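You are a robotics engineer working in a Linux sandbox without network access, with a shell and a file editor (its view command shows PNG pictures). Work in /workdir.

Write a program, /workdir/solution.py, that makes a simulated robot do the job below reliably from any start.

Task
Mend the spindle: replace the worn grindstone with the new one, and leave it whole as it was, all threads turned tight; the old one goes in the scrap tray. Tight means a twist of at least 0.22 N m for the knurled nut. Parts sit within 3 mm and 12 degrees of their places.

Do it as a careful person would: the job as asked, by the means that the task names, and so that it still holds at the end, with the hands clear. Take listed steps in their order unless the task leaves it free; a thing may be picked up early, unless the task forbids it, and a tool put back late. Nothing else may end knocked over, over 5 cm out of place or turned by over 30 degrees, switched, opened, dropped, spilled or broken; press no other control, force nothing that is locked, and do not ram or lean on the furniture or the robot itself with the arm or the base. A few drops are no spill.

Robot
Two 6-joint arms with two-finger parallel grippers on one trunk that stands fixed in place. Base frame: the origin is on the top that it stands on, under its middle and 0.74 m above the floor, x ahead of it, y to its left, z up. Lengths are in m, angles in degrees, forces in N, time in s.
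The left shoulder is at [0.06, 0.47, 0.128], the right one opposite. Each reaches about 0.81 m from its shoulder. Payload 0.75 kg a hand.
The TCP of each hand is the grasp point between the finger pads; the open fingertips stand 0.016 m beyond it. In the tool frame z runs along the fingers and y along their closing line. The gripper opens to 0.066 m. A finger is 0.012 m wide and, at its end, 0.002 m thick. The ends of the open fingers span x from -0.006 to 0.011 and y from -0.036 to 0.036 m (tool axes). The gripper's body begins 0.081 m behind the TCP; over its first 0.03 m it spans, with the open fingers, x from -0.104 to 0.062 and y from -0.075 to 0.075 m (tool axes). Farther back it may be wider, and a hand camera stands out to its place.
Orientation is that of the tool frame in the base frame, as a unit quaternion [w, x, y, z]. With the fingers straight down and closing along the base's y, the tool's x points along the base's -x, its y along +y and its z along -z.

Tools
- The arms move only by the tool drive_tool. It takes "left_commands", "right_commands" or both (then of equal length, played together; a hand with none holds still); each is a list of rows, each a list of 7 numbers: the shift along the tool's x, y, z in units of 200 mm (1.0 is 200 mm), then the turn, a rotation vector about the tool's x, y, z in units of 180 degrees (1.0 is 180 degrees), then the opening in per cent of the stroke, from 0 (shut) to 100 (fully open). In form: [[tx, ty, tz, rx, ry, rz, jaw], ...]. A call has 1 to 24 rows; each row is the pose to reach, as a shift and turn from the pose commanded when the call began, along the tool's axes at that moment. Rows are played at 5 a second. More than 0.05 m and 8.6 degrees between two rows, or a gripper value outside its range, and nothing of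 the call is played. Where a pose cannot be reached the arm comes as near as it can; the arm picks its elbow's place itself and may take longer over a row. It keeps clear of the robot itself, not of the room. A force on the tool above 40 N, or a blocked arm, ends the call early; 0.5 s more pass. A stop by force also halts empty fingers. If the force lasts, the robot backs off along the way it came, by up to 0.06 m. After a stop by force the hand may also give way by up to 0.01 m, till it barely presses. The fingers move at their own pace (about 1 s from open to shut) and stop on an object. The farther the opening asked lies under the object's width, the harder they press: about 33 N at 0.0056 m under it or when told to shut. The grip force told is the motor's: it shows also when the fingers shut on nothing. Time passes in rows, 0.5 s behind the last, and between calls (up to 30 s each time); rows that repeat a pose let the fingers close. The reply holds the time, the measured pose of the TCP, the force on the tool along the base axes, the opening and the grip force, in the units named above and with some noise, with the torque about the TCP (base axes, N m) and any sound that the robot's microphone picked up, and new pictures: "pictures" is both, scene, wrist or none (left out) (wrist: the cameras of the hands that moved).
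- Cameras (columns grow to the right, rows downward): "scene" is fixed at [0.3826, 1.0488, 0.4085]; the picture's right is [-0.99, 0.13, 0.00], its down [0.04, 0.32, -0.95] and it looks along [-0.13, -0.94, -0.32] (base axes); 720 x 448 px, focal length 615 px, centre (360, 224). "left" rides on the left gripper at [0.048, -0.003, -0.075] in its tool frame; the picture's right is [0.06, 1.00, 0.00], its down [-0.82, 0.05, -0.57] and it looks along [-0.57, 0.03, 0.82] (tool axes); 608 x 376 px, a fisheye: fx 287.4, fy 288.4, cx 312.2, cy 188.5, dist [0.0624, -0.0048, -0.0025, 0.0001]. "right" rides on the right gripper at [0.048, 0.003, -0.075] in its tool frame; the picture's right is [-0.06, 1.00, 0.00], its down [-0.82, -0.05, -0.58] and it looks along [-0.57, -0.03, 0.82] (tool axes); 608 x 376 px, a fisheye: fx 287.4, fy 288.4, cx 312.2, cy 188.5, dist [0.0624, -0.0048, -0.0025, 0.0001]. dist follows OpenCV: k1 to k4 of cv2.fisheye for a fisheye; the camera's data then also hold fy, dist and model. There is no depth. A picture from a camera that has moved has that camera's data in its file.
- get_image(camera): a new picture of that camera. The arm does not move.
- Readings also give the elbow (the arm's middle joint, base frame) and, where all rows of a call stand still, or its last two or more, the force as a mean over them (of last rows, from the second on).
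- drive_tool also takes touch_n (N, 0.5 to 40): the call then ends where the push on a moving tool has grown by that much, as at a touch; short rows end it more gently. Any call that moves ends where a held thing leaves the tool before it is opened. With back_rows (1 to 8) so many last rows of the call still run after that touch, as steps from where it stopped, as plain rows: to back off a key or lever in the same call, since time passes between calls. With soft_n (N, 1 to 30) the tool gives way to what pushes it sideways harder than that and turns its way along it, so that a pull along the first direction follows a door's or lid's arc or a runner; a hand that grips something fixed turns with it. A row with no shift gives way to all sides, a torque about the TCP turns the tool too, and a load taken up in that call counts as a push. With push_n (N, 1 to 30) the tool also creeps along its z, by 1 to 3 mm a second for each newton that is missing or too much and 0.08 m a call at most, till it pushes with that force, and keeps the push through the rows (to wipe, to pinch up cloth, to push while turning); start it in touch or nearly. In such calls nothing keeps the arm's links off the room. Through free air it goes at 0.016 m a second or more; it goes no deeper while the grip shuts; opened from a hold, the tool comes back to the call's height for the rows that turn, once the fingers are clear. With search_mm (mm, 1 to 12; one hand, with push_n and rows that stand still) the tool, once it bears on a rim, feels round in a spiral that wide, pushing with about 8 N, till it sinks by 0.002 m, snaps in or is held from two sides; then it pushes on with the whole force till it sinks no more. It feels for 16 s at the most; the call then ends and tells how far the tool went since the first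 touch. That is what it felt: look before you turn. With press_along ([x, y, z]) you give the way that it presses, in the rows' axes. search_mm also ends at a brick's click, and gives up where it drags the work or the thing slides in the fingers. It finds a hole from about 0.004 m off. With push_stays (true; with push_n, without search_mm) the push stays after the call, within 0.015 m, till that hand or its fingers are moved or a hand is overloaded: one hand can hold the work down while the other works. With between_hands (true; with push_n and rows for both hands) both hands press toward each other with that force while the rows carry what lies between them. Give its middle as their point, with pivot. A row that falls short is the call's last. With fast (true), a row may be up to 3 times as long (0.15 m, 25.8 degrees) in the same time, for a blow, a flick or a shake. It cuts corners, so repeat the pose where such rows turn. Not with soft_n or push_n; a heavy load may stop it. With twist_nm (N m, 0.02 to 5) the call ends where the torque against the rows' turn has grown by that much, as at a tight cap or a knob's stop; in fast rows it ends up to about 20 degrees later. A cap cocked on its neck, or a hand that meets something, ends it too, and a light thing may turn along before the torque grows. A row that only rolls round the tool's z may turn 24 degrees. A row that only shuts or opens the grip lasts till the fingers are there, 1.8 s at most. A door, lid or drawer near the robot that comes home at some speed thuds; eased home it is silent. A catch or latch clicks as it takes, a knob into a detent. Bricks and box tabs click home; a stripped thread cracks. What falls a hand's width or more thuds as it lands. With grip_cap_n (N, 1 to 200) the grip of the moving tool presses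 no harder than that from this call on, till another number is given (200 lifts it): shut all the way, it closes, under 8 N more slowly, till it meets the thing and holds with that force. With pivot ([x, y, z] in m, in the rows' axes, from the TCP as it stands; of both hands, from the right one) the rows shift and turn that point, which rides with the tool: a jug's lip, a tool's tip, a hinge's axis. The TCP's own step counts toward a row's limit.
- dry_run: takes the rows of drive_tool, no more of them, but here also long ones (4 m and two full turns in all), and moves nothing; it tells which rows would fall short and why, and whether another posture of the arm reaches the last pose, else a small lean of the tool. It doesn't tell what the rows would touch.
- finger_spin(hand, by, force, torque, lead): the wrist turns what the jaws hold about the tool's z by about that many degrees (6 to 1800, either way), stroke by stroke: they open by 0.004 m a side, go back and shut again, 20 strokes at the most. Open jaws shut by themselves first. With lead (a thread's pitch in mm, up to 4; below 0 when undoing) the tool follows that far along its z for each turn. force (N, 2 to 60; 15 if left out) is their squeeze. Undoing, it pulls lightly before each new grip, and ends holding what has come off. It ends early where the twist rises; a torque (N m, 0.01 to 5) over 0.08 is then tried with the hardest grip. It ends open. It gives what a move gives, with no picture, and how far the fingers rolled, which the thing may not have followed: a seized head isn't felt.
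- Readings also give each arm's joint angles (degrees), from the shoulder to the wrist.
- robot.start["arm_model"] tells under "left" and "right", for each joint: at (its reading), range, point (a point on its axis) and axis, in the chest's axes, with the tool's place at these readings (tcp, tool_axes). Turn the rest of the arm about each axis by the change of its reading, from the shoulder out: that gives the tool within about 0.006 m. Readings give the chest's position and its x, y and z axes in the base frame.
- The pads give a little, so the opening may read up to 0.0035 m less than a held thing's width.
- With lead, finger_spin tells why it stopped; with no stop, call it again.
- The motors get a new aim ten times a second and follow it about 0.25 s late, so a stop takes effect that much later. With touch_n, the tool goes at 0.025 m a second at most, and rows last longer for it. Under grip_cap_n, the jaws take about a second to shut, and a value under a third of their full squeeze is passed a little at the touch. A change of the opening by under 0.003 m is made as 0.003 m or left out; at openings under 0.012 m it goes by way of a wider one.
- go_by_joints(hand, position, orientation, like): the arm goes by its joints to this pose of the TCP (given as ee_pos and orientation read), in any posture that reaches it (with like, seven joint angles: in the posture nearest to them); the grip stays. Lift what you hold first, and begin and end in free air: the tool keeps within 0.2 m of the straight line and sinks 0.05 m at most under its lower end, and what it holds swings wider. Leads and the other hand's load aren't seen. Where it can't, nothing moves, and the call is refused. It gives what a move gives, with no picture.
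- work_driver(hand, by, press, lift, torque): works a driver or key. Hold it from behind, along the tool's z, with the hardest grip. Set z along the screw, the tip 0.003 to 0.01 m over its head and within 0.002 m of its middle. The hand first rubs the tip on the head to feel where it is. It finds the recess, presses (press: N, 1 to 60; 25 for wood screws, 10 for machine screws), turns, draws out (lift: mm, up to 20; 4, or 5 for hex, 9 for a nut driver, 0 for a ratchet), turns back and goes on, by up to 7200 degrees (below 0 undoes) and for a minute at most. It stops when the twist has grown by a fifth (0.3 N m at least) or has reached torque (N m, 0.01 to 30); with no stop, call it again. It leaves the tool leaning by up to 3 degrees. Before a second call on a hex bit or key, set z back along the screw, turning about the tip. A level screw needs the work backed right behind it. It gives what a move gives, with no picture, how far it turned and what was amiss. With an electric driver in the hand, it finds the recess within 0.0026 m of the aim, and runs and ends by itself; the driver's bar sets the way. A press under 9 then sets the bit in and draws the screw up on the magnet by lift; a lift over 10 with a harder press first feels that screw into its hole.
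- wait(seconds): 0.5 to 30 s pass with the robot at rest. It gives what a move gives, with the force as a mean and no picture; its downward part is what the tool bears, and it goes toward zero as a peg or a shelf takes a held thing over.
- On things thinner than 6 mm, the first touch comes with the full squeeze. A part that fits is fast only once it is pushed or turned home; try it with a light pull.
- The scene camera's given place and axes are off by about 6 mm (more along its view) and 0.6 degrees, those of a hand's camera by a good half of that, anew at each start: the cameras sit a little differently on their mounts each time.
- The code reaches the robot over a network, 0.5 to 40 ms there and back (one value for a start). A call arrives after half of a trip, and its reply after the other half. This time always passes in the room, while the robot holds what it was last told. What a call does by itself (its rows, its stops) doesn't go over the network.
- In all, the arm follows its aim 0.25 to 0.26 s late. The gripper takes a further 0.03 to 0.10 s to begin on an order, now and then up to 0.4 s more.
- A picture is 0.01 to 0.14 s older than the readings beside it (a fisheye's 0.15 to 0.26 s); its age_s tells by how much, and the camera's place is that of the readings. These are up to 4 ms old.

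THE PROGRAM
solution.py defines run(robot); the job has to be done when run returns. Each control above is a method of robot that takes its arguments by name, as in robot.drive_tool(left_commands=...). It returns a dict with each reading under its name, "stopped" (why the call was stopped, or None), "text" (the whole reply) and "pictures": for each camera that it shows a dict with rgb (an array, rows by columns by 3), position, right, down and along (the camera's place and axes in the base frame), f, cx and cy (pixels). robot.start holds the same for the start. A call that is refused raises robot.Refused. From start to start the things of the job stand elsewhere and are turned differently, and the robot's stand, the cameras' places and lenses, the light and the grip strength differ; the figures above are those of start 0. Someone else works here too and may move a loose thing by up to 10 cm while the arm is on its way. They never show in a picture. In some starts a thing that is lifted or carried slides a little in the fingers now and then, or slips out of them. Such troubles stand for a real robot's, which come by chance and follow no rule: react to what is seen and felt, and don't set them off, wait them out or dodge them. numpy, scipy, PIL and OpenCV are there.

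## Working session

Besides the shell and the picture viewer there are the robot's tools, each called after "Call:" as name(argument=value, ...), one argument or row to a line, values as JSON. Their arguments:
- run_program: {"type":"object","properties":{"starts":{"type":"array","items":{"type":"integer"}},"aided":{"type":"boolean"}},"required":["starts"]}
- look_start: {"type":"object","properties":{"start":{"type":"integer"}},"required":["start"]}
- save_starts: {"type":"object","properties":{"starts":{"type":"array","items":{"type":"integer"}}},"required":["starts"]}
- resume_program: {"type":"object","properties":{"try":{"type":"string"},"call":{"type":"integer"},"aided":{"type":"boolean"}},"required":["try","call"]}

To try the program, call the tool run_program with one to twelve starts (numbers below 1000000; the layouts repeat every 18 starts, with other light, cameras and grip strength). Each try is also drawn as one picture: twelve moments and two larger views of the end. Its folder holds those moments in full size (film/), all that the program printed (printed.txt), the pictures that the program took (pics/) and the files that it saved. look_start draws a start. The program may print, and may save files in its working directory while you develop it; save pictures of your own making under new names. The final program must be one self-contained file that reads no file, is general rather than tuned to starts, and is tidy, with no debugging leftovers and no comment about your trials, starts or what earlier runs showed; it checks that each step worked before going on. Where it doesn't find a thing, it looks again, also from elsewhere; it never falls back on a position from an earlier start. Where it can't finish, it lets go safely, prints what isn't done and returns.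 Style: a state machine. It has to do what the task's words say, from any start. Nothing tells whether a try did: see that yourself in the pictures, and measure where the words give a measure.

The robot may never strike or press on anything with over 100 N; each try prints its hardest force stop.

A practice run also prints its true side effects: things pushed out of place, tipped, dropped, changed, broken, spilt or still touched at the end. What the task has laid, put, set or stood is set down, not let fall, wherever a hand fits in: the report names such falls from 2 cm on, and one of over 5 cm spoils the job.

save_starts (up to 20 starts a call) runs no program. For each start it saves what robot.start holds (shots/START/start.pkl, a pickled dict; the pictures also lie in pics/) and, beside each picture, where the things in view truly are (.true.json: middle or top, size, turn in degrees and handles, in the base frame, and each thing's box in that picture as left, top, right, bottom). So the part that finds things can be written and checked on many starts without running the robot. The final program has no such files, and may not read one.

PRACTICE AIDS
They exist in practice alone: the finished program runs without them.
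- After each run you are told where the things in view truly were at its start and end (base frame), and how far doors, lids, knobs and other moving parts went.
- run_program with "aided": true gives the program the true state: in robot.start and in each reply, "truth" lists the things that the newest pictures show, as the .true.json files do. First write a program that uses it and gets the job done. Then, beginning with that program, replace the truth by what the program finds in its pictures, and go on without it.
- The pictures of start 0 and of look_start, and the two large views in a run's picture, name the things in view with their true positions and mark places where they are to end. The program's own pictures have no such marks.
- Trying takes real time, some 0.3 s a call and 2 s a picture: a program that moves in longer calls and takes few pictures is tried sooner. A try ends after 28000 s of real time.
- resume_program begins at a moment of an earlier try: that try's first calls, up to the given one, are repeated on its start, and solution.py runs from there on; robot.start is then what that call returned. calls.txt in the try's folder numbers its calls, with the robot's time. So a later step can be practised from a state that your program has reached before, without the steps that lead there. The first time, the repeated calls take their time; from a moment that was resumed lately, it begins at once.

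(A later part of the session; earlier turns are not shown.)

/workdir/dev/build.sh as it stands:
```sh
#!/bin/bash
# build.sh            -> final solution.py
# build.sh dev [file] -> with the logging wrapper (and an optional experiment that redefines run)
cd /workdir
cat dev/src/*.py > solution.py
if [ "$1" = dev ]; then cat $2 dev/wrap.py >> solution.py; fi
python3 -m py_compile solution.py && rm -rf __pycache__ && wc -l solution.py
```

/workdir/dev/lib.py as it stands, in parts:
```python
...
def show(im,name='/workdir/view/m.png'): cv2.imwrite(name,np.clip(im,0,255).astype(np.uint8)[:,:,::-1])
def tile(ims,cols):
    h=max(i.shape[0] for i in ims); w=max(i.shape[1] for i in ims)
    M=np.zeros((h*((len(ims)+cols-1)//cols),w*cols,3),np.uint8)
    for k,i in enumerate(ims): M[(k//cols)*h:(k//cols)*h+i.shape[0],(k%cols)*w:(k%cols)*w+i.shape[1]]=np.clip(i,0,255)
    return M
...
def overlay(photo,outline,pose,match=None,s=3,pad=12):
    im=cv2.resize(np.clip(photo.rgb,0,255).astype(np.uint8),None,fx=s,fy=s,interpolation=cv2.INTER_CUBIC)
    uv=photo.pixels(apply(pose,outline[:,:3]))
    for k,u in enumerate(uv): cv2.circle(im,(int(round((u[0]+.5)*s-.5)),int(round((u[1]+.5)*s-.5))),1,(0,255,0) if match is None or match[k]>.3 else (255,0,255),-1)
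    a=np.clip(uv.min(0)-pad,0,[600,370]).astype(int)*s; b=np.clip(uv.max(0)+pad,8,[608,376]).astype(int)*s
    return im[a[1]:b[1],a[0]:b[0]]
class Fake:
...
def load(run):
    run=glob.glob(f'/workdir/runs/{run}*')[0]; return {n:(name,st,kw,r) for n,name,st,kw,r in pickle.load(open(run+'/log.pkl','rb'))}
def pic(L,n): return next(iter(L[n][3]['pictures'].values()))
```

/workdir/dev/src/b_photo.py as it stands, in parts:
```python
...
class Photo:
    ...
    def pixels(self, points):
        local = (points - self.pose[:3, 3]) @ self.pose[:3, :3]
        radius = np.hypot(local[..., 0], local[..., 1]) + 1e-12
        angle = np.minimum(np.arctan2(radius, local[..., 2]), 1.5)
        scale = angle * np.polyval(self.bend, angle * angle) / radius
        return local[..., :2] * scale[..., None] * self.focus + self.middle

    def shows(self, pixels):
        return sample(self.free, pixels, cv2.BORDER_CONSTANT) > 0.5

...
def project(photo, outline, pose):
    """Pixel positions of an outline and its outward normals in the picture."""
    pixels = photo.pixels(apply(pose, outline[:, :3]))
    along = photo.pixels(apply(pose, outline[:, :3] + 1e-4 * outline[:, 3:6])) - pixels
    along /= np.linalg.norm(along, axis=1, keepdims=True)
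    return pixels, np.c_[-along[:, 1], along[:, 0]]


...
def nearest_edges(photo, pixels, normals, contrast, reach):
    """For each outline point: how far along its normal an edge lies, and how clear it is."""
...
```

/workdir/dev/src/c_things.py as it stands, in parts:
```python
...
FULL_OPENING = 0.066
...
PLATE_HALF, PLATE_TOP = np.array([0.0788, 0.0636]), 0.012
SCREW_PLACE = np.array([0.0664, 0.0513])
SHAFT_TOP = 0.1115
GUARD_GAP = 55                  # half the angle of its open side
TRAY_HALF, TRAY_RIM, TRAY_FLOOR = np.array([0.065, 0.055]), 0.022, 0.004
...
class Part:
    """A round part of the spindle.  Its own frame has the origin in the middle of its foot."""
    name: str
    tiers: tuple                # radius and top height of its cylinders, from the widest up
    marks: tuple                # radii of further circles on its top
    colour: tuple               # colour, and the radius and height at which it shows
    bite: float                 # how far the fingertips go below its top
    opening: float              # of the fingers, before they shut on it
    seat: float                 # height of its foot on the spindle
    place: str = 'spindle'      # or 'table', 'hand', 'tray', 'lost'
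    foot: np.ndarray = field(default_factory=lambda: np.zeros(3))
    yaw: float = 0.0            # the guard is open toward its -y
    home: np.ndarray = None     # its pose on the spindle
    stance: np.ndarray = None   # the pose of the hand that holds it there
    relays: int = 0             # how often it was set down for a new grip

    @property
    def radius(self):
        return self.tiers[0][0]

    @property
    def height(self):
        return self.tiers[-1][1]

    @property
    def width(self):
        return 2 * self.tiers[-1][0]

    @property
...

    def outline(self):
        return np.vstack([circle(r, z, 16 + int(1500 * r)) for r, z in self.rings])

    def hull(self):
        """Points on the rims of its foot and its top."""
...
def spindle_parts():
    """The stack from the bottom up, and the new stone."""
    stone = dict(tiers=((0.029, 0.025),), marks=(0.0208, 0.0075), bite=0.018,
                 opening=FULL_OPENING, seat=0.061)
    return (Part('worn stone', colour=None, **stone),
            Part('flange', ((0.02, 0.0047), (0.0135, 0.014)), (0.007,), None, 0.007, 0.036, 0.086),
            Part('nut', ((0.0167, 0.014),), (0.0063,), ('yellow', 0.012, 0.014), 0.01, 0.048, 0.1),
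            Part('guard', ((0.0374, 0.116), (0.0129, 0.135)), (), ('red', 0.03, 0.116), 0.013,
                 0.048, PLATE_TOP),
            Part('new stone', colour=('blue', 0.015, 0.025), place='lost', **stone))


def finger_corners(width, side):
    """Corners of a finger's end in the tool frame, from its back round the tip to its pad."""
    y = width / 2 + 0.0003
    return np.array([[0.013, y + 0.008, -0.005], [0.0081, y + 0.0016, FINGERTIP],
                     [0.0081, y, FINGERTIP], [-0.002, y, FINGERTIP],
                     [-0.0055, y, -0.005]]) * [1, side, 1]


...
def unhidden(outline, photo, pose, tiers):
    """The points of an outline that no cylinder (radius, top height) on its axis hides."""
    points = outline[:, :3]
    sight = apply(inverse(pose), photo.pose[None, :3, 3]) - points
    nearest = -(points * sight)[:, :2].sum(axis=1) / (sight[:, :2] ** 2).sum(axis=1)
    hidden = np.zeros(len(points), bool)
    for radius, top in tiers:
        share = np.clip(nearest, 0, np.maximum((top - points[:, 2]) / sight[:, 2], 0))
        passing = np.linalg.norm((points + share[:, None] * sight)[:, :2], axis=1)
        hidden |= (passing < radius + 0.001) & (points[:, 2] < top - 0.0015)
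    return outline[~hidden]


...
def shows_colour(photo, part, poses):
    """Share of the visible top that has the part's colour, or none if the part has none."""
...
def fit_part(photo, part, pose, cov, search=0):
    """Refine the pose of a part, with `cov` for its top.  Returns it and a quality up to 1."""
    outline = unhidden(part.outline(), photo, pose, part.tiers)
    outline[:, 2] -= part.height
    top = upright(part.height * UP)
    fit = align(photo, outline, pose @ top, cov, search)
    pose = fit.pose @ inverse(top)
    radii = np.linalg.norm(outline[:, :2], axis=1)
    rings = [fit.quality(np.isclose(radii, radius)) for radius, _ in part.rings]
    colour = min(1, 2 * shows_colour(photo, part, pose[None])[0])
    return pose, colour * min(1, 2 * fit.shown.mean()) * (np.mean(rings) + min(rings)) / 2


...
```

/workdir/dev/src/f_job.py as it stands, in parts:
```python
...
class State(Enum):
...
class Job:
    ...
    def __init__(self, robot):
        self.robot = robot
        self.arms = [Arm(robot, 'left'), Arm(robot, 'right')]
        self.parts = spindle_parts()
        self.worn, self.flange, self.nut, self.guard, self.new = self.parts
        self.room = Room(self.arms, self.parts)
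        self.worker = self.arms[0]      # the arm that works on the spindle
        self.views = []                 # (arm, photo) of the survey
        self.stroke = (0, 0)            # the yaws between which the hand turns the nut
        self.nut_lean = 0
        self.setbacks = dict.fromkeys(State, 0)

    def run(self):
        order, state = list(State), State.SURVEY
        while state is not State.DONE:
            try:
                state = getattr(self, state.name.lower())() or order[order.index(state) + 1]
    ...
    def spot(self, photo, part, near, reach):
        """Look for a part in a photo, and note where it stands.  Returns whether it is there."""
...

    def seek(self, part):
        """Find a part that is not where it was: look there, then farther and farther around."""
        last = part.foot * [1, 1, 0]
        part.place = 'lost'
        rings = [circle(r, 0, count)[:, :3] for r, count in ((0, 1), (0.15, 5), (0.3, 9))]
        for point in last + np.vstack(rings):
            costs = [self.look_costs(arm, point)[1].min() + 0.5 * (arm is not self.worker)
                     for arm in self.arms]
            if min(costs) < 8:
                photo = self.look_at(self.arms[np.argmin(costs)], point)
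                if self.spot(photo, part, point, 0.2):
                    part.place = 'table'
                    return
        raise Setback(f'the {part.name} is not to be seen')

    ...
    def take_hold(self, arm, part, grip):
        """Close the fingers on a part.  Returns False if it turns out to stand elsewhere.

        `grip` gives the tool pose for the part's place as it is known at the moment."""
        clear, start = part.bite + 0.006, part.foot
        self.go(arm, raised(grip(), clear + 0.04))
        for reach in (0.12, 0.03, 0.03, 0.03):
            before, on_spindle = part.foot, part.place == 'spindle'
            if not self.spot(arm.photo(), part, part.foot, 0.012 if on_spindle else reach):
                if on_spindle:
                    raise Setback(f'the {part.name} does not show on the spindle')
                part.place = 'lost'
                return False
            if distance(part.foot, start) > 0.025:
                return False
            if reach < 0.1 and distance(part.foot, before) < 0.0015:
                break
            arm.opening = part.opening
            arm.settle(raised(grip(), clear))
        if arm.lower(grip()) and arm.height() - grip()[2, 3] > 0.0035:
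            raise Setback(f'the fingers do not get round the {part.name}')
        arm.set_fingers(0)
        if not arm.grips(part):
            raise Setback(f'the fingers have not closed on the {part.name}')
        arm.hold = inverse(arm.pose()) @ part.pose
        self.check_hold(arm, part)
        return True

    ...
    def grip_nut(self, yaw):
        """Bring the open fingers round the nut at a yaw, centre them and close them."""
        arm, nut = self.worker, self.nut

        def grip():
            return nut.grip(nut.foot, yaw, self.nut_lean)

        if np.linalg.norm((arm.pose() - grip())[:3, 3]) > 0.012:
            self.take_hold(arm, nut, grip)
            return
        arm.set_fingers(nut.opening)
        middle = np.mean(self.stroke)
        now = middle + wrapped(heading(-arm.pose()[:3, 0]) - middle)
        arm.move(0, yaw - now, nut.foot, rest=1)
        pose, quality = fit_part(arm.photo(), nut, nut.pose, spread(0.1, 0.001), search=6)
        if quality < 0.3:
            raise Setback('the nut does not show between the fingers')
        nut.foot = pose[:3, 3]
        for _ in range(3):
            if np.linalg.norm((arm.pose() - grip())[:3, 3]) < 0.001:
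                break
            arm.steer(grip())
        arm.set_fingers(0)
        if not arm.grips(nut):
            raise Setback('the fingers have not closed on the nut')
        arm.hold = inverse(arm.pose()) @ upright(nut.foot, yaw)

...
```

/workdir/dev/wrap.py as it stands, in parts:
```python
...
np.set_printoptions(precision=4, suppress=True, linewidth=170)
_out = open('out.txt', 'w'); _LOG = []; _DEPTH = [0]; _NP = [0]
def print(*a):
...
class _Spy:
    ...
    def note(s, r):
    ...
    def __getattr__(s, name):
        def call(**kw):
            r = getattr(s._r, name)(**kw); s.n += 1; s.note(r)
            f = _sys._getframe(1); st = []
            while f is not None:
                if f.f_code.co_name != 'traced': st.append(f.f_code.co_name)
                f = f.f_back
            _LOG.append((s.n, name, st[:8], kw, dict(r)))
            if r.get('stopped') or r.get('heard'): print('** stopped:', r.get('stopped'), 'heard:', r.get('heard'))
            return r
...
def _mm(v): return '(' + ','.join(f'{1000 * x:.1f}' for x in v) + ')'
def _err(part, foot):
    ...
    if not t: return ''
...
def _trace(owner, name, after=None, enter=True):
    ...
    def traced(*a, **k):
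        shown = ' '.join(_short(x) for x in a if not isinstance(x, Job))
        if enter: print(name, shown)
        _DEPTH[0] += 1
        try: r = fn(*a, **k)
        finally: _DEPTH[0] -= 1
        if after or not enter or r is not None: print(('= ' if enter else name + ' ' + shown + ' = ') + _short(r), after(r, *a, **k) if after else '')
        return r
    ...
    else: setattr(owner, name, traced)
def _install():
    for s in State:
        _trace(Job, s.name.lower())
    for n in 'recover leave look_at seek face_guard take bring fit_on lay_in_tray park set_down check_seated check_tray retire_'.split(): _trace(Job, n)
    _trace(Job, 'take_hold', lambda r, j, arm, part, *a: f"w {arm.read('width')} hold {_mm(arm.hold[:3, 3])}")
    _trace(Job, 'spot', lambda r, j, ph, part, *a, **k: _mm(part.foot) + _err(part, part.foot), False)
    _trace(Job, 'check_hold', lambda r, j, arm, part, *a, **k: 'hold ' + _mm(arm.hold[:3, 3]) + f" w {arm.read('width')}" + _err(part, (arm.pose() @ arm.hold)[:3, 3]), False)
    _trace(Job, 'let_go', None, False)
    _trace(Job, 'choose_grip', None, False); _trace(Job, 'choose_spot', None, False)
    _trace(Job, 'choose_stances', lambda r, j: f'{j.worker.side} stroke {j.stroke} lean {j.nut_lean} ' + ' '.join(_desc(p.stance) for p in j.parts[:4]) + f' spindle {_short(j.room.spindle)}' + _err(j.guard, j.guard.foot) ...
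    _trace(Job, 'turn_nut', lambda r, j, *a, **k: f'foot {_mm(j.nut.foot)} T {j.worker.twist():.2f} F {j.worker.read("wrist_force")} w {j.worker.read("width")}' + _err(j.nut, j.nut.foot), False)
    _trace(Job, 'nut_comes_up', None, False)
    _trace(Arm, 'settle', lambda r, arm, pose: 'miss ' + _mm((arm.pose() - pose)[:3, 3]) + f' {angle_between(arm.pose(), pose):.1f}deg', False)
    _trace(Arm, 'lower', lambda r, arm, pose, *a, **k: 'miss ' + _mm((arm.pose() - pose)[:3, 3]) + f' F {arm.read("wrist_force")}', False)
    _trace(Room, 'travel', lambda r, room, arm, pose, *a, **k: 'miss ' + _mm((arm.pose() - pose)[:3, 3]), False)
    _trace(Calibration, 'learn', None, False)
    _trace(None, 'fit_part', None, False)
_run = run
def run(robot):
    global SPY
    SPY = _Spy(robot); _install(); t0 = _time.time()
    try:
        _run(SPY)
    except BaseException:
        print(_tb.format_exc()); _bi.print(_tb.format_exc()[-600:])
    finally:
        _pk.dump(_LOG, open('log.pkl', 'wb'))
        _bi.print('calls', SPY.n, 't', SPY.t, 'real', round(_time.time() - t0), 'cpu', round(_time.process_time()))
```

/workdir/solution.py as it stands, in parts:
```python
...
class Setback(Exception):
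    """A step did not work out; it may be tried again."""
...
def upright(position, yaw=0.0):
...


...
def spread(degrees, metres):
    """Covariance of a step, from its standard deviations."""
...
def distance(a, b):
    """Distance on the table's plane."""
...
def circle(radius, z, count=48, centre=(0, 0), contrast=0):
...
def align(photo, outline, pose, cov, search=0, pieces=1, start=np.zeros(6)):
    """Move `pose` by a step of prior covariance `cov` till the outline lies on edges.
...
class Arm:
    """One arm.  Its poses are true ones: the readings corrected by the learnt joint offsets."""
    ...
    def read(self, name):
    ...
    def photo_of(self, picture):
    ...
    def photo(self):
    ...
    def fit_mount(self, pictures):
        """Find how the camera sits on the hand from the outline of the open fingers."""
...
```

View /workdir/view/m.png

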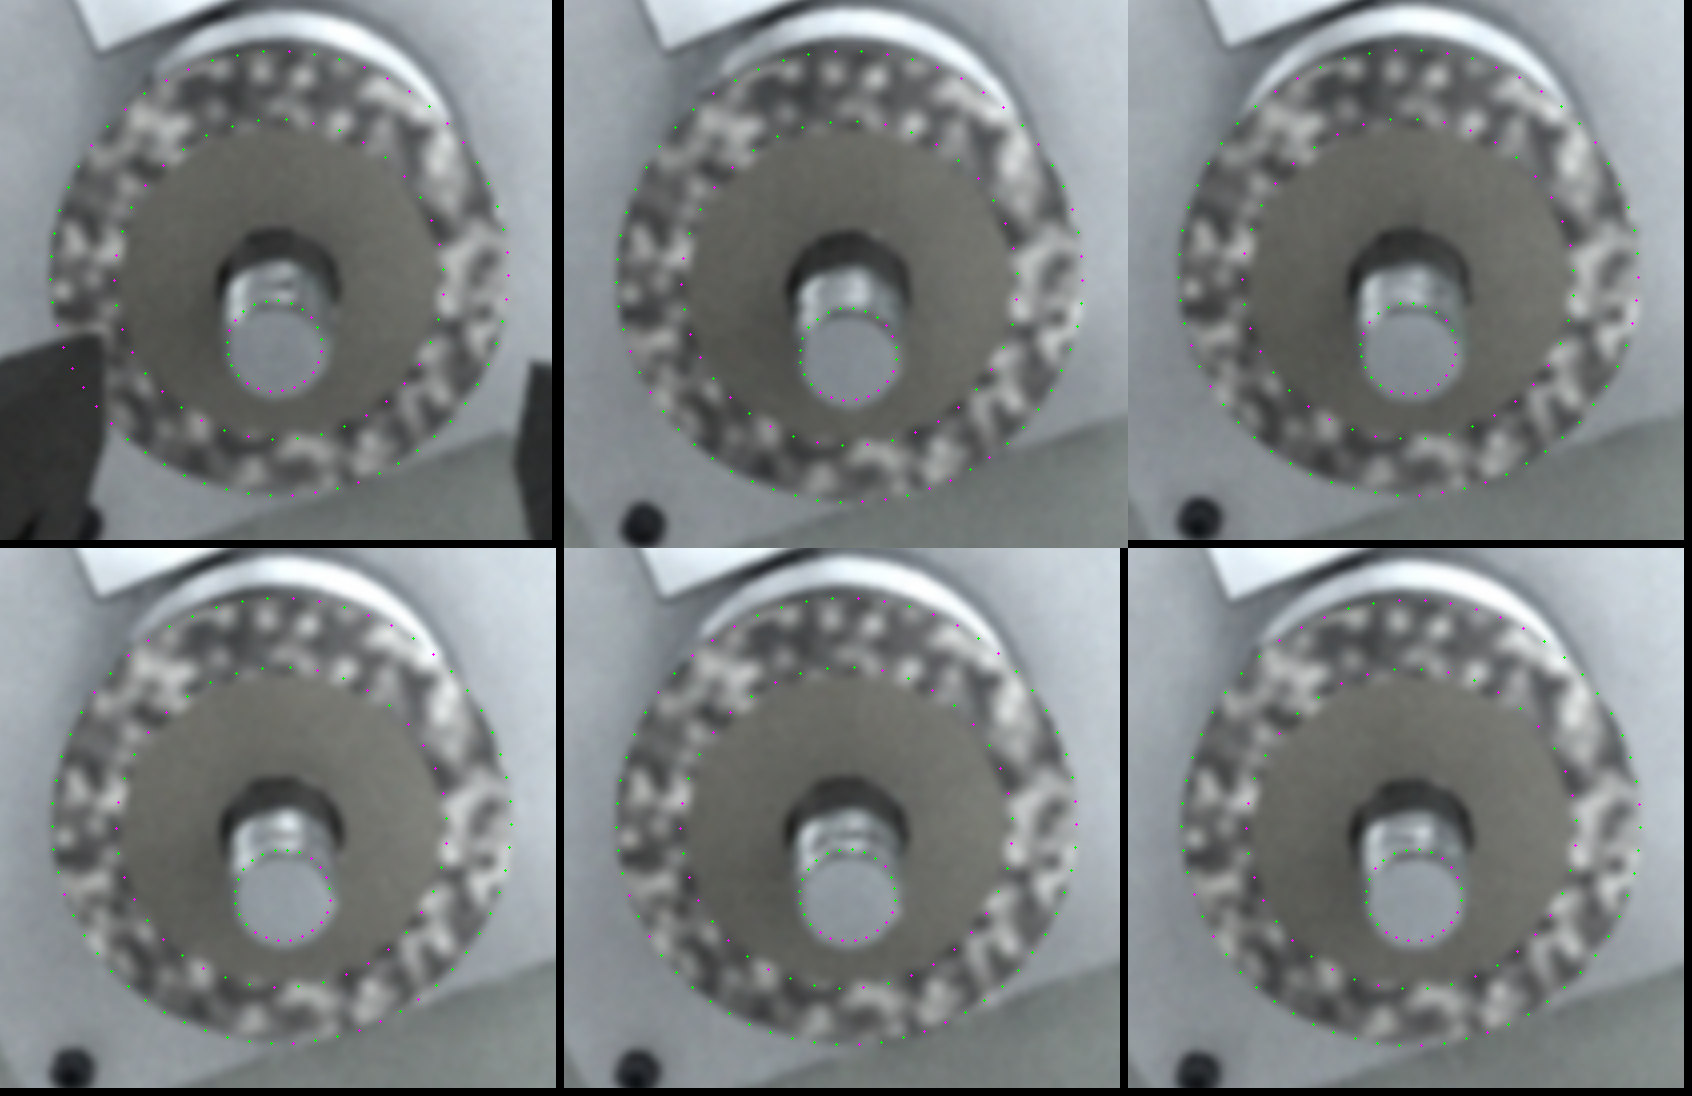

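```bash
cd /workdir; python3 - <<'E'
p='dev/src/c_things.py'; s=open(p).read()
s=s.replace("""    def outline(self):
        return np.vstack([circle(r, z, 16 + int(1500 * r)) for r, z in self.rings])
""","""    def outline(self):
        steps = tuple((r, z) for (r, _), (_, z) in zip(self.tiers[1:], self.tiers))
        return np.vstack([circle(r, z, 16 + int(1500 * r)) for r, z in self.rings + steps])
""")
s=s.replace("""    hidden = np.zeros(len(points), bool)
    for radius, top in tiers:
        share = np.clip(nearest, 0, np.maximum((top - points[:, 2]) / sight[:, 2], 0))
        passing = np.linalg.norm((points + share[:, None] * sight)[:, :2], axis=1)
        hidden |= (passing < radius + 0.001) & (points[:, 2] < top - 0.0015)
""","""    hidden, own = np.zeros(len(points), bool), distance(points, [0, 0])
    for radius, top in tiers:
        share = np.clip(nearest, 0, np.maximum((top - points[:, 2]) / sight[:, 2], 0))
        passing = distance(points + share[:, None] * sight, [0, 0])
        hidden |= (passing < np.minimum(radius + 0.001, own - 1e-5)) & (points[:, 2] < top - 0.0015)
""")
s=s.replace("""    outline = unhidden(part.outline(), photo, pose, part.tiers)
    outline[:, 2] -= part.height
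""","""    shaft = ((SHAFT_RADIUS, SHAFT_TOP - pose[2, 3]),) if part.place == 'spindle' else ()
    outline = unhidden(part.outline(), photo, pose, part.tiers + shaft)
    outline[:, 2] -= part.height
""")
s=s.replace("SHAFT_TOP = 0.1115\n","SHAFT_RADIUS, SHAFT_TOP = 0.006, 0.1115\n")
s=s.replace("marks=(0.0208, 0.0075)","marks=(0.0205, 0.0075)")
open(p,'w').write(s)
p='dev/src/f_job.py'; s=open(p).read()
s=s.replace("""            before, on_spindle = part.foot, part.place == 'spindle'
            if not self.spot(arm.photo(), part, part.foot, 0.012 if on_spindle else reach):
                if on_spindle:
                    raise Setback(f'the {part.name} does not show on the spindle')
                part.place = 'lost'
                return False
""","""            before = part.foot
            if part.place == 'spindle':
                self.track(arm.photo(), part)
            elif not self.spot(arm.photo(), part, part.foot, reach):
                part.place = 'lost'
                return False
""")
s=s.replace("""    def seek(self, part):
""","""    def track(self, photo, part):
        \"\"\"Measure anew where a part on the spindle is.\"\"\"
        pose, quality = fit_part(photo, part, part.pose, spread(0.1, 0.002), search=12)
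        if quality < 0.3:
            raise Setback(f'the {part.name} does not show on the spindle')
        part.foot = pose[:3, 3]

    def seek(self, part):
""")
s=s.replace("""        pose, quality = fit_part(arm.photo(), nut, nut.pose, spread(0.1, 0.001), search=6)
        if quality < 0.3:
            raise Setback('the nut does not show between the fingers')
        nut.foot = pose[:3, 3]
""","""        self.track(arm.photo(), nut)
""")
open(p,'w').write(s)
p='dev/wrap.py'; s=open(p).read()
s=s.replace("""            r = getattr(s._r, name)(**kw); s.n += 1; s.note(r)
""","""            t0 = _time.time(); r = getattr(s._r, name)(**kw); s.n += 1; s.note(r); r['real'] = _time.time() - t0
""")
s=s.replace("""    _trace(Job, 'check_hold'""","""    _trace(Job, 'track', lambda r, j, ph, part, *a, **k: _mm(part.foot) + _err(part, part.foot), False)
    _trace(Job, 'check_hold'""")
s=s.replace("""        if enter: print(name, shown)
""","""        if enter: print(name, shown)
        if _DEPTH[0] == 0 and owner is Job: _snap(a[0], name)
""")
s=s.replace("""def _install():
""","""class _Pk(_pk.Pickler):
    def persistent_id(s, o):
        if o is SPY: return 'robot'
        if isinstance(o, Photo): return 'none'
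        if isinstance(o, dict) and 'rgb' in o: return 'none'
        if isinstance(o, type) and o.__name__ in globals() and globals()[o.__name__] is o: return 'g:' + o.__name__
class _Un(_pk.Unpickler):
    def persistent_load(s, i): return SPY if i == 'robot' else None if i == 'none' else globals()[i[2:]]
def _snap(job, name):
    with open(f'snap_{SPY.n}_{name}.pkl', 'wb') as f: _Pk(f).dump(job)
def _install():
""")
s=s.replace("""        _run(SPY)
""","""        if RESUME:
            job = _Un(open(RESUME, 'rb')).load(); _, n, name = RESUME.split('/')[-1][:-4].split('_', 2); SPY.n = int(n)
            job.setbacks = dict.fromkeys(State, 0); job.state = State[name.upper()]; job.run()
        else: _run(SPY)
""")
s=s.replace("_out = open","RESUME = None\n_out = open")
open(p,'w').write(s)
p='dev/src/f_job.py'; s=open(p).read()
s=s.replace("""        self.setbacks = dict.fromkeys(State, 0)

    def run(self):
        order, state = list(State), State.SURVEY
""","""        self.setbacks = dict.fromkeys(State, 0)
        self.state = State.SURVEY

    def run(self):
        order, state = list(State), self.state
""")
open(p,'w').write(s)
E
cat > dev/resume.sh <<'E'
#!/bin/bash
# resume.sh <snapshot file>
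cd /workdir; dev/build.sh dev; sed -i "s#^RESUME = None#RESUME = '$(realpath $1)'#" solution.py
E
chmod +x dev/resume.sh
cd dev; python3 - <<'E'
from lib import *
L=load('021')
rb=Fake(pickle.load(open('/workdir/shots/0/start.pkl','rb'))); arm=Arm(rb,'left'); arm.fit_mount([pic(L,n) for n in (2,4,6,8)])
arm.offsets=np.radians([-0.2,0.6,-1,-0.3,-0.4,-3])
parts=spindle_parts(); worn,fl,nut,g,new=parts
ims=[]
for n,p,foot in ((25,g,0),(29,g,0),(36,g,0),(55,g,0),(59,g,[.1823,.360,.0455]),(79,nut,0),(93,nut,0),(247,fl,0),(251,fl,0),(257,fl,0),(261,fl,[.3588,.458,.0497]),(288,worn,0)):
    k=n
    while 't' not in L[k][3] or 'left_width' not in L[k][3]: k-=1
    arm.reading=L[k][3]
    ph=arm.photo_of(pic(L,n)); p.place='hand' if foot else 'spindle'
    near=upright(foot or [.249,.177,p.seat])
    pose,q=fit_part(ph,p,near,spread(.1,.002),search=12)
    o=unhidden(p.outline(),ph,pose,p.tiers+((.006,SHAFT_TOP-pose[2,3]),)); f=align(ph,o,pose,spread(.01,.0001))
    print(n,p.name,pose[:3,3],round(q,2),round(f.quality(),2))
    ims.append(cv2.resize(overlay(ph,o,f.pose,f.match,s=3),(480,480)))
show(tile(ims,4))
E
```

```text
25 guard [0.2502 0.1755 0.0113] 0.42 0.65
29 guard [0.2508 0.1749 0.0103] 0.53 0.53
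36 guard [0.251  0.1742 0.0122] 0.51 0.57
55 guard [0.2509 0.1743 0.0125] 0.48 0.55
59 guard [0.1822 0.3611 0.0454] 0.5 0.63
79 nut [0.251  0.1745 0.1015] 0.86 0.86
93 nut [0.2505 0.1733 0.1007] 0.81 0.83
247 flange [0.2507 0.1744 0.0866] 0.93 0.93
251 flange [0.2511 0.1743 0.0856] 0.78 0.86
257 flange [0.2512 0.1739 0.0873] 0.42 0.72
261 flange [0.3589 0.4578 0.0498] 0.66 0.73
288 worn stone [0.2505 0.1748 0.0624] 0.61 0.65
```

View /workdir/view/m.png

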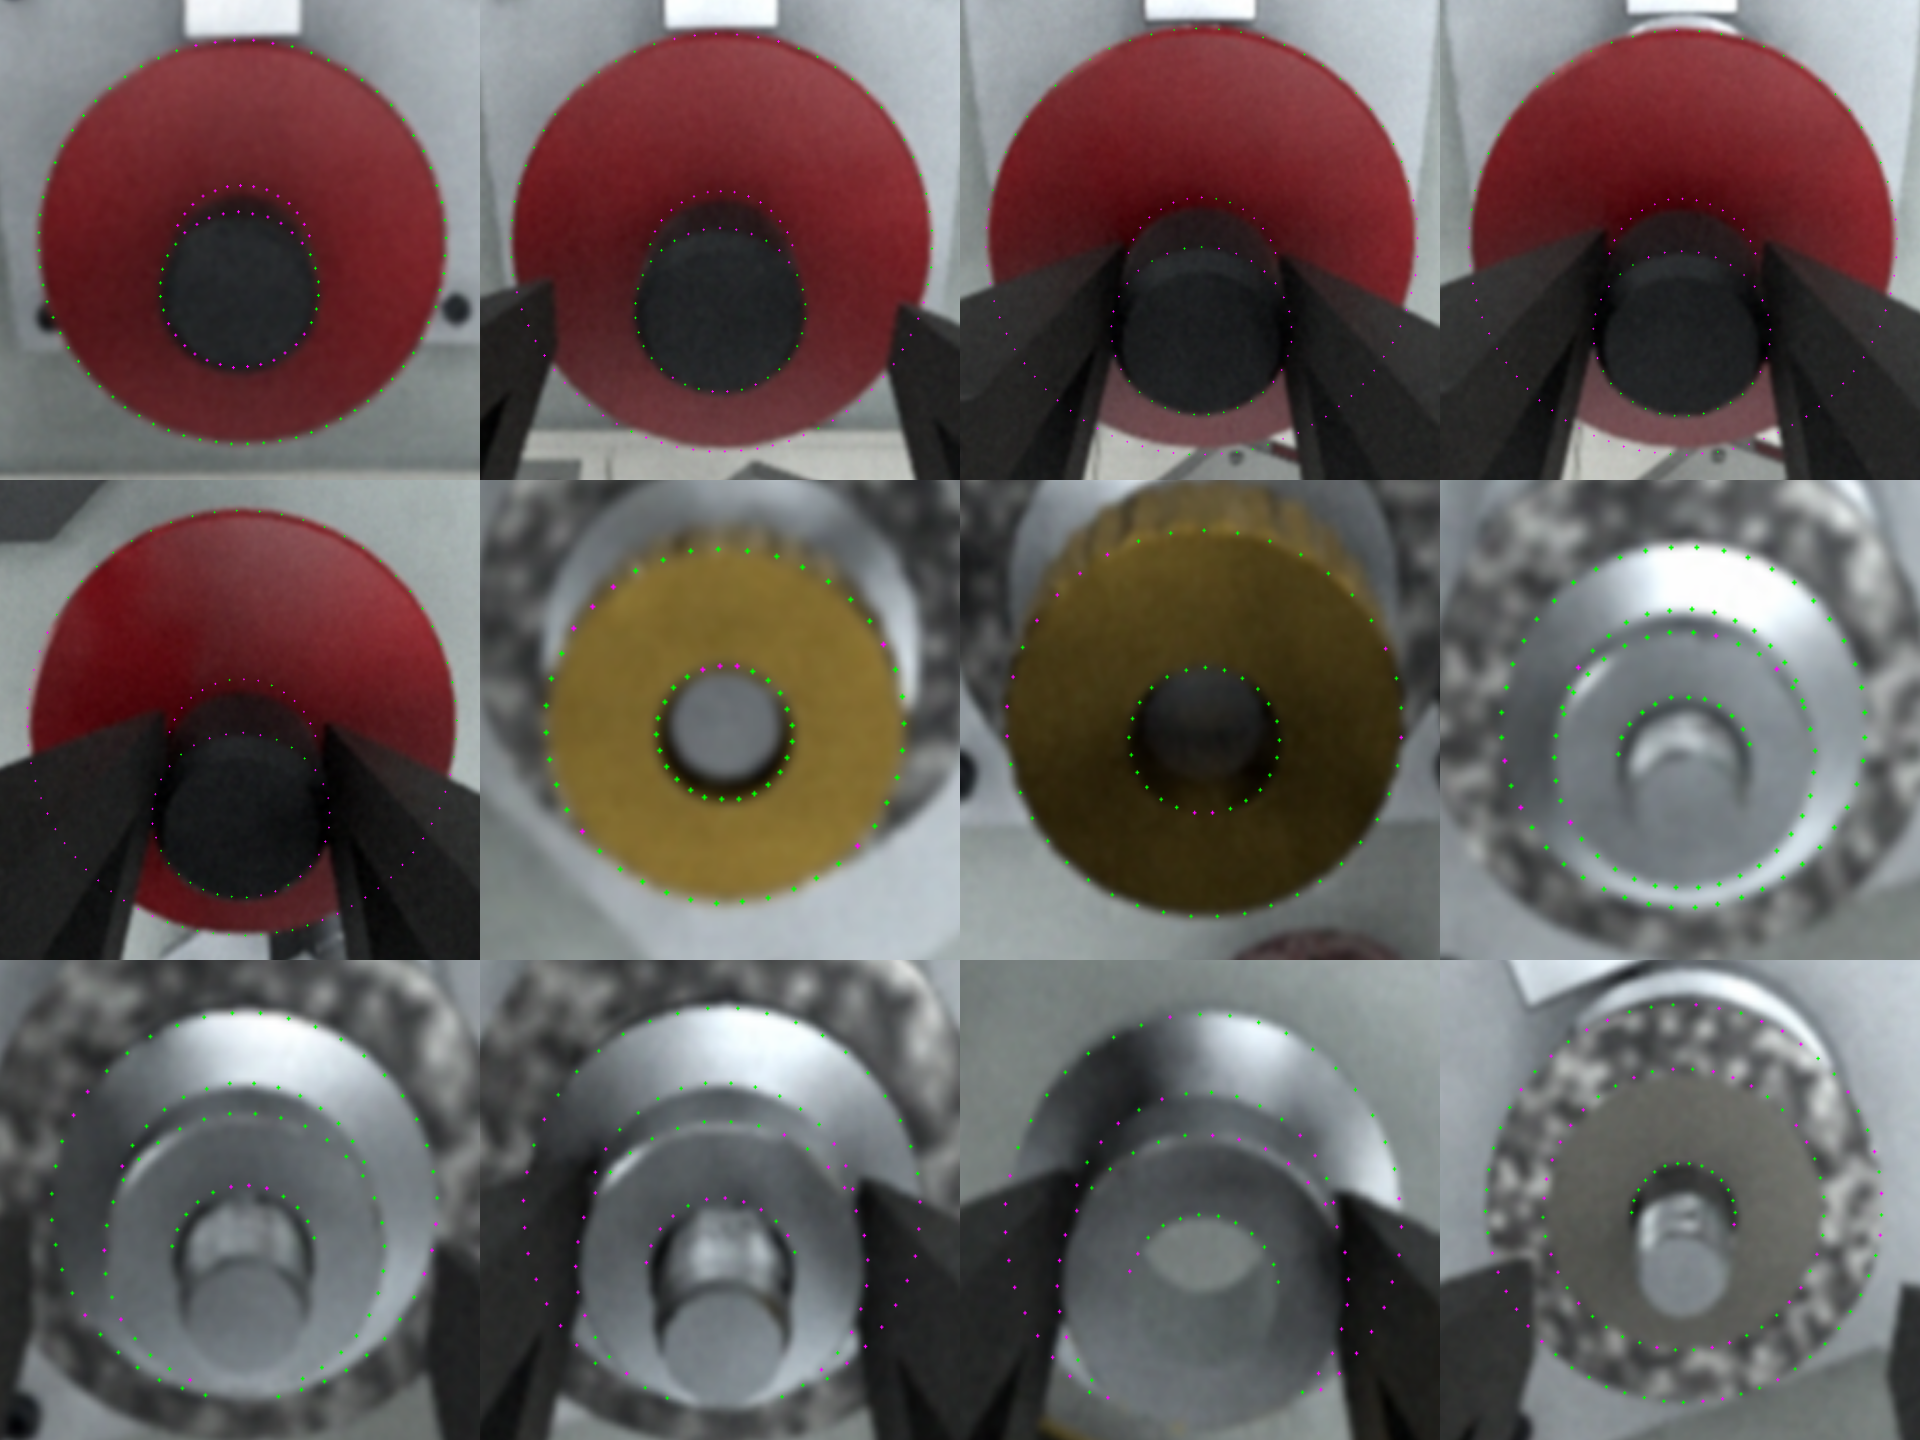

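```bash
cd /workdir/dev; cat > t_ring.py <<'E'
from lib import *
from scipy.optimize import least_squares
def ringfit(views,rings,tiers,foot):
    """views: photos; rings: list of [r,z]; returns refined rings"""
    R=np.array(rings,float); T=np.zeros((len(views),3)); F=np.array(foot,float)
    for reach in (5,4,3,2.5,2,2):
        obs=[]
        for v,ph in enumerate(views):
            for k,(r,z) in enumerate(R):
                o=circle(r,z,90); pose=upright(F+T[v]); o=unhidden(o,ph,pose,tiers(R))
                if not len(o): continue
                px,nm=project(ph,o,pose); off,cl=nearest_edges(ph,px,nm,o[:,6],reach); w=cl*ph.shows(px)
                obs.append((v,k,o[:,:2]/r,px+off[:,None]*nm,nm,w))
        def res(x):
            r=x[:R.size].reshape(-1,2); f=x[R.size:R.size+3]; t=x[R.size+3:].reshape(-1,3); out=[t.ravel()/.0003,[(f[2]-foot[2])/1e-5]]
            for v,k,u,tg,nm,w in obs:
                p=np.c_[u*r[k,0],np.full(len(u),r[k,1])]+f+t[v]
                out.append(((views[v].pixels(p)-tg)*nm).sum(1)*w)
            return np.concatenate(out)
        x=least_squares(res,np.r_[R.ravel(),F,T.ravel()],loss='soft_l1',f_scale=.5,x_scale=1e-3).x
        R=x[:R.size].reshape(-1,2); F=x[R.size:R.size+3]; T=x[R.size+3:].reshape(-1,3)
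    print('rings',R*1e3,'foot',F,'T',T*1e3); return R,F,T
if __name__=='__main__':
    L=load('021')
    rb=Fake(pickle.load(open('/workdir/shots/0/start.pkl','rb'))); arm=Arm(rb,'left'); arm.fit_mount([pic(L,n) for n in (2,4,6,8)])
    arm.offsets=np.radians([-0.2,0.6,-1,-0.3,-0.4,-3])
    def P(n):
        k=n
        while 'left_width' not in L[k][3]: k-=1
        arm.reading=L[k][3]; return arm.photo_of(pic(L,n))
    V=[P(n) for n in (20,23,25,29,36,40,47,55)]
    tiers=lambda R:((R[0][0],R[0][1]),(R[2][0],R[1][1]))
    R,F,T=ringfit(V,[[.0374,.116],[.0129,.134],[.012,.117]],tiers,[.2503,.175,.012])
    show(tile([cv2.resize(overlay(ph,unhidden(np.vstack([circle(r,z,60) for r,z in R]),ph,upright(F+t),tiers(R)),upright(F+t)),(480,480)) for ph,t in zip(V,T)],4))
E
python3 t_ring.py
```

```text
rings [[ 38.4533 110.4772]
 [ 13.0704 132.7097]
 [ 12.9455 116.7371]] foot [0.2512 0.1744 0.012 ] T [[-0.3834  0.7918 -0.5401]
 [-0.3503  0.1136 -1.43  ]
 [-0.0339  0.0515  0.32  ]
 [ 0.323  -0.3322 -0.4285]
 [ 0.5422 -1.05    1.0827]
 [-0.0982  0.0458  0.3867]
 [-0.034   0.1422 -0.3484]
 [ 0.588  -1.0419  1.1852]]
```

View /workdir/view/m.png

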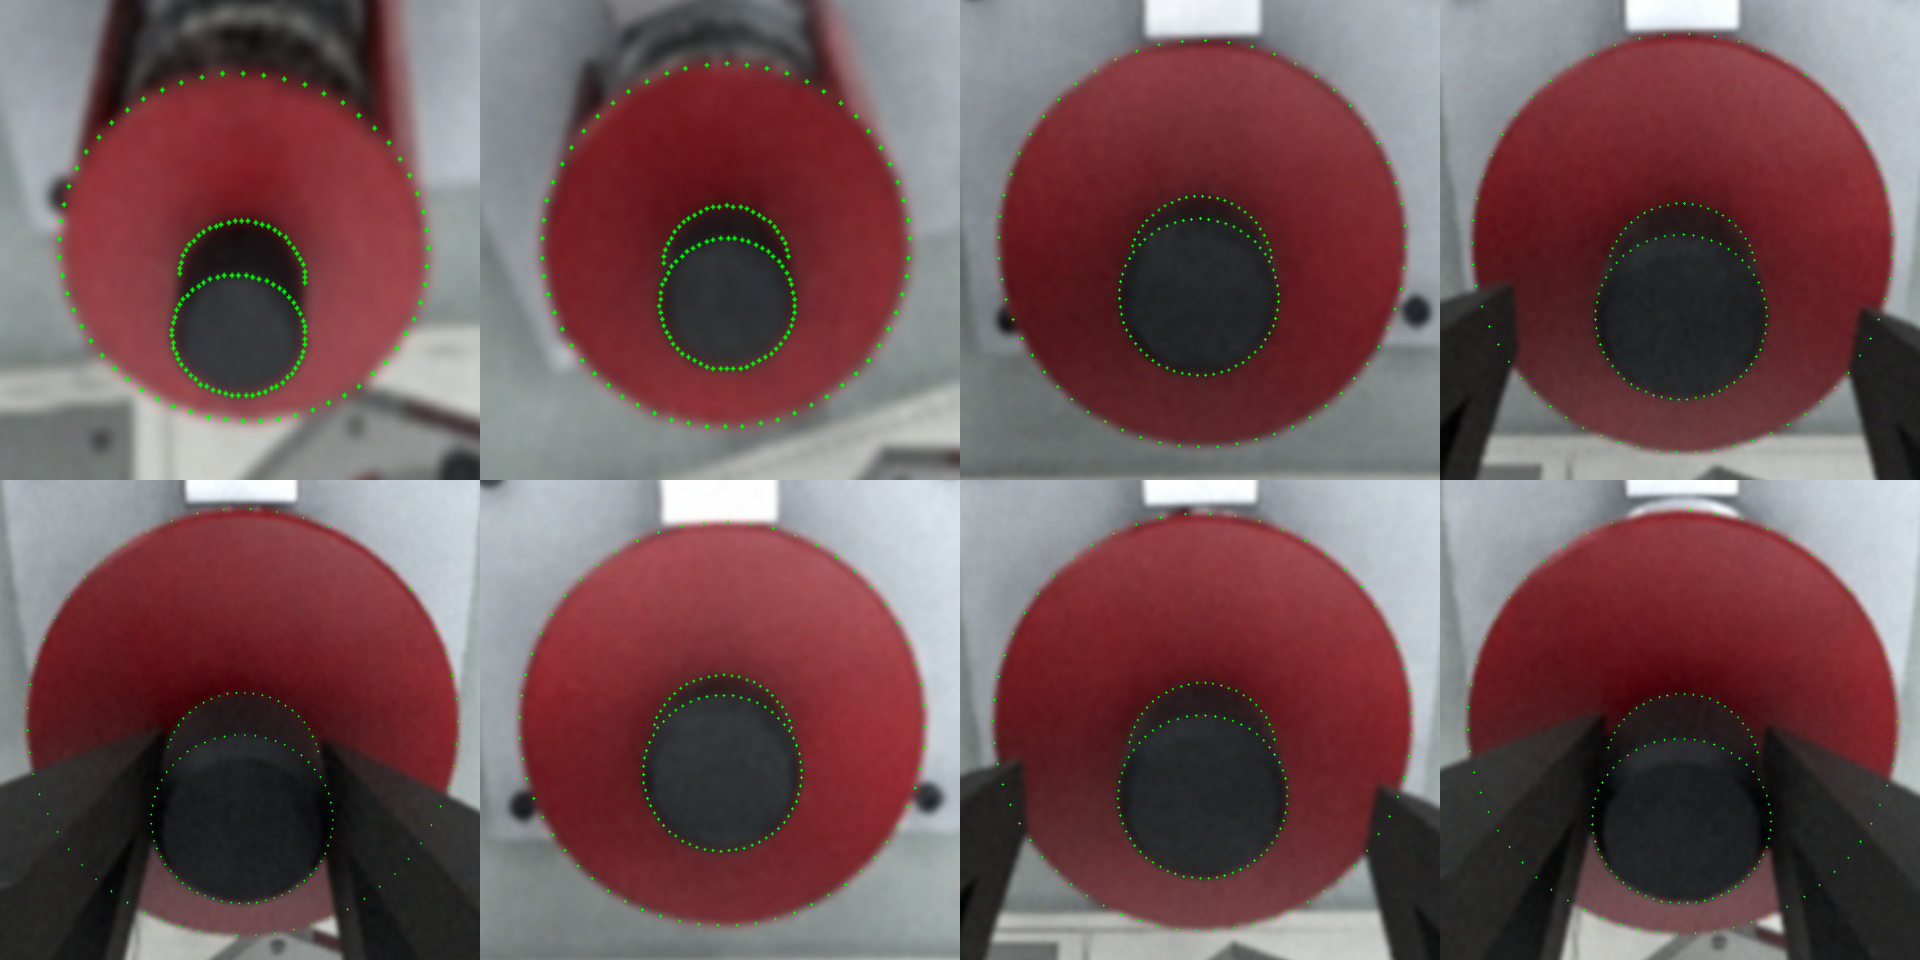

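```bash
cd /workdir; python3 - <<'E'
p='dev/src/c_things.py'; s=open(p).read()
s=s.replace("""    marks: tuple                # radii of further circles on its top
""","""    rings: tuple                # radius and height of the circles that show from above
    steps: tuple                # and of those that show only on the near side
""")
s=s.replace("""    @property
    def rings(self):
        return self.tiers + tuple((radius, self.height) for radius in self.marks)

""","")
s=s.replace("""        steps = tuple((r, z) for (r, _), (_, z) in zip(self.tiers[1:], self.tiers))
        return np.vstack([circle(r, z, 16 + int(1500 * r)) for r, z in self.rings + steps])
""","""        return np.vstack([circle(r, z, 16 + int(1500 * r)) for r, z in self.rings + self.steps])
""")
a=s.index("    stone = dict(tiers"); b=s.index("def finger_corners")
s=s[:a]+"""    stone = dict(tiers=((0.029, 0.025),), rings=((0.029, 0.025), (0.0205, 0.025), (0.0075, 0.025)),
                 steps=(), bite=0.018, opening=FULL_OPENING, seat=0.061)
    return (Part('worn stone', colour=None, **stone),
            Part('flange', tiers=((0.02, 0.0047), (0.0135, 0.014)),
                 rings=((0.02, 0.0047), (0.0135, 0.014), (0.007, 0.014)), steps=((0.0135, 0.0047),),
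                 colour=None, bite=0.007, opening=0.036, seat=0.086),
            Part('nut', tiers=((0.0167, 0.014),), rings=((0.0167, 0.014), (0.0063, 0.014)),
                 steps=(), colour=('yellow', 0.012, 0.014), bite=0.01, opening=0.048, seat=0.1),
            Part('guard', tiers=((0.0385, 0.112), (0.013, 0.135)),
                 rings=((0.0385, 0.1112), (0.013, 0.1336)), steps=((0.013, 0.1172),),
                 colour=('red', 0.028, 0.115), bite=0.013, opening=0.048, seat=PLATE_TOP),
            Part('new stone', colour=('blue', 0.015, 0.025), place='lost', **stone))


"""+s[b:]
s=s.replace("""    rings = [fit.quality(np.isclose(radii, radius)) for radius, _ in part.rings]
    colour = min(1, 2 * shows_colour(photo, part, pose[None])[0])
    return pose, colour * min(1, 2 * fit.shown.mean()) * (np.mean(rings) + min(rings)) / 2
""","""    weakest = min(fit.quality(np.isclose(radii, radius)) for radius, _ in part.rings)
    colour = min(1, 2 * shows_colour(photo, part, pose[None])[0])
    return pose, colour * min(1, 2 * fit.shown.mean()) * (2 * fit.quality() + weakest) / 3
""")
open(p,'w').write(s)
E
dev/build.sh dev
```

```text
1694 solution.py
```

Call:
run_program(
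  starts=[1],
  aided=true,
)

```text
start 1: the program ran to its end; ended at 379 s after 242 calls; force stops 2, the hardest at 52 N; side effects: wh nut is still touched; picture: runs/022_start1/film.png
truly, at the start (base frame, m): new grindstone middle [0.23, 0.049, 0.013], turned -135.0 degrees; clamp flange middle [0.177, 0.177, 0.093], turned -135.0 degrees; knurled nut middle [0.177, 0.177, 0.107], turned -135.0 degrees; wheel guard middle [0.177, 0.177, 0.08], turned -135.0 degrees; worn grindstone middle [0.177, 0.177, 0.074], turned -135.0 degrees; scrap tray top [0.382, 0.396, 0.004], turned -135.0 degrees; scrap tray middle [0.382, 0.396, 0.011], turned -135.0 degrees; leaflet middle [0.289, -0.129, 0.133], turned -140.0 degrees
truly, at the end (base frame, m): new grindstone middle [0.23, 0.049, 0.013], turned -135.0 degrees; clamp flange middle [0.177, 0.177, 0.093], turned -135.0 degrees; knurled nut middle [0.293, 0.42, 0.314], turned -46.0 degrees; wheel guard middle [0.378, 0.182, 0.068], turned -105.0 degrees; worn grindstone middle [0.177, 0.177, 0.074], turned -135.0 degrees; scrap tray top [0.382, 0.396, 0.004], turned -135.0 degrees; scrap tray middle [0.382, 0.396, 0.011], turned -135.0 degrees; leaflet middle [0.289, -0.129, 0.133], turned -140.0 degrees
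219 Trouble while trying to unscrew the nut: the left arm did not get there: stopped in row 1 (left hand): the force on the tool passed its limit at 46 N (the readings are from after the stop); the commanded pose is now the measured one
235 Trouble while trying to unscrew the nut: the left arm did not get there: stopped in row 1 (left hand): the force on the tool passed its limit at 52 N (the readings are from after the stop); the commanded pose is now the measured one
236 Trouble while trying to unscrew the nut: there is no place to set the nut down
237 Trouble while trying to unscrew the nut: there is no place to set the nut down
238 Trouble while trying to unscrew the nut: there is no place to set the nut down
239 Trouble while trying to unscrew the nut: there is no place to set the nut down
239 Not done: unscrew the nut; take off the flange; put the worn stone in the scrap tray; fit the new stone; fit the flange; start the nut on its thread; run the nut down; tighten the nut; fit the guard; check that all is in place
calls 242 t 379.1 real 707 cpu 73
```

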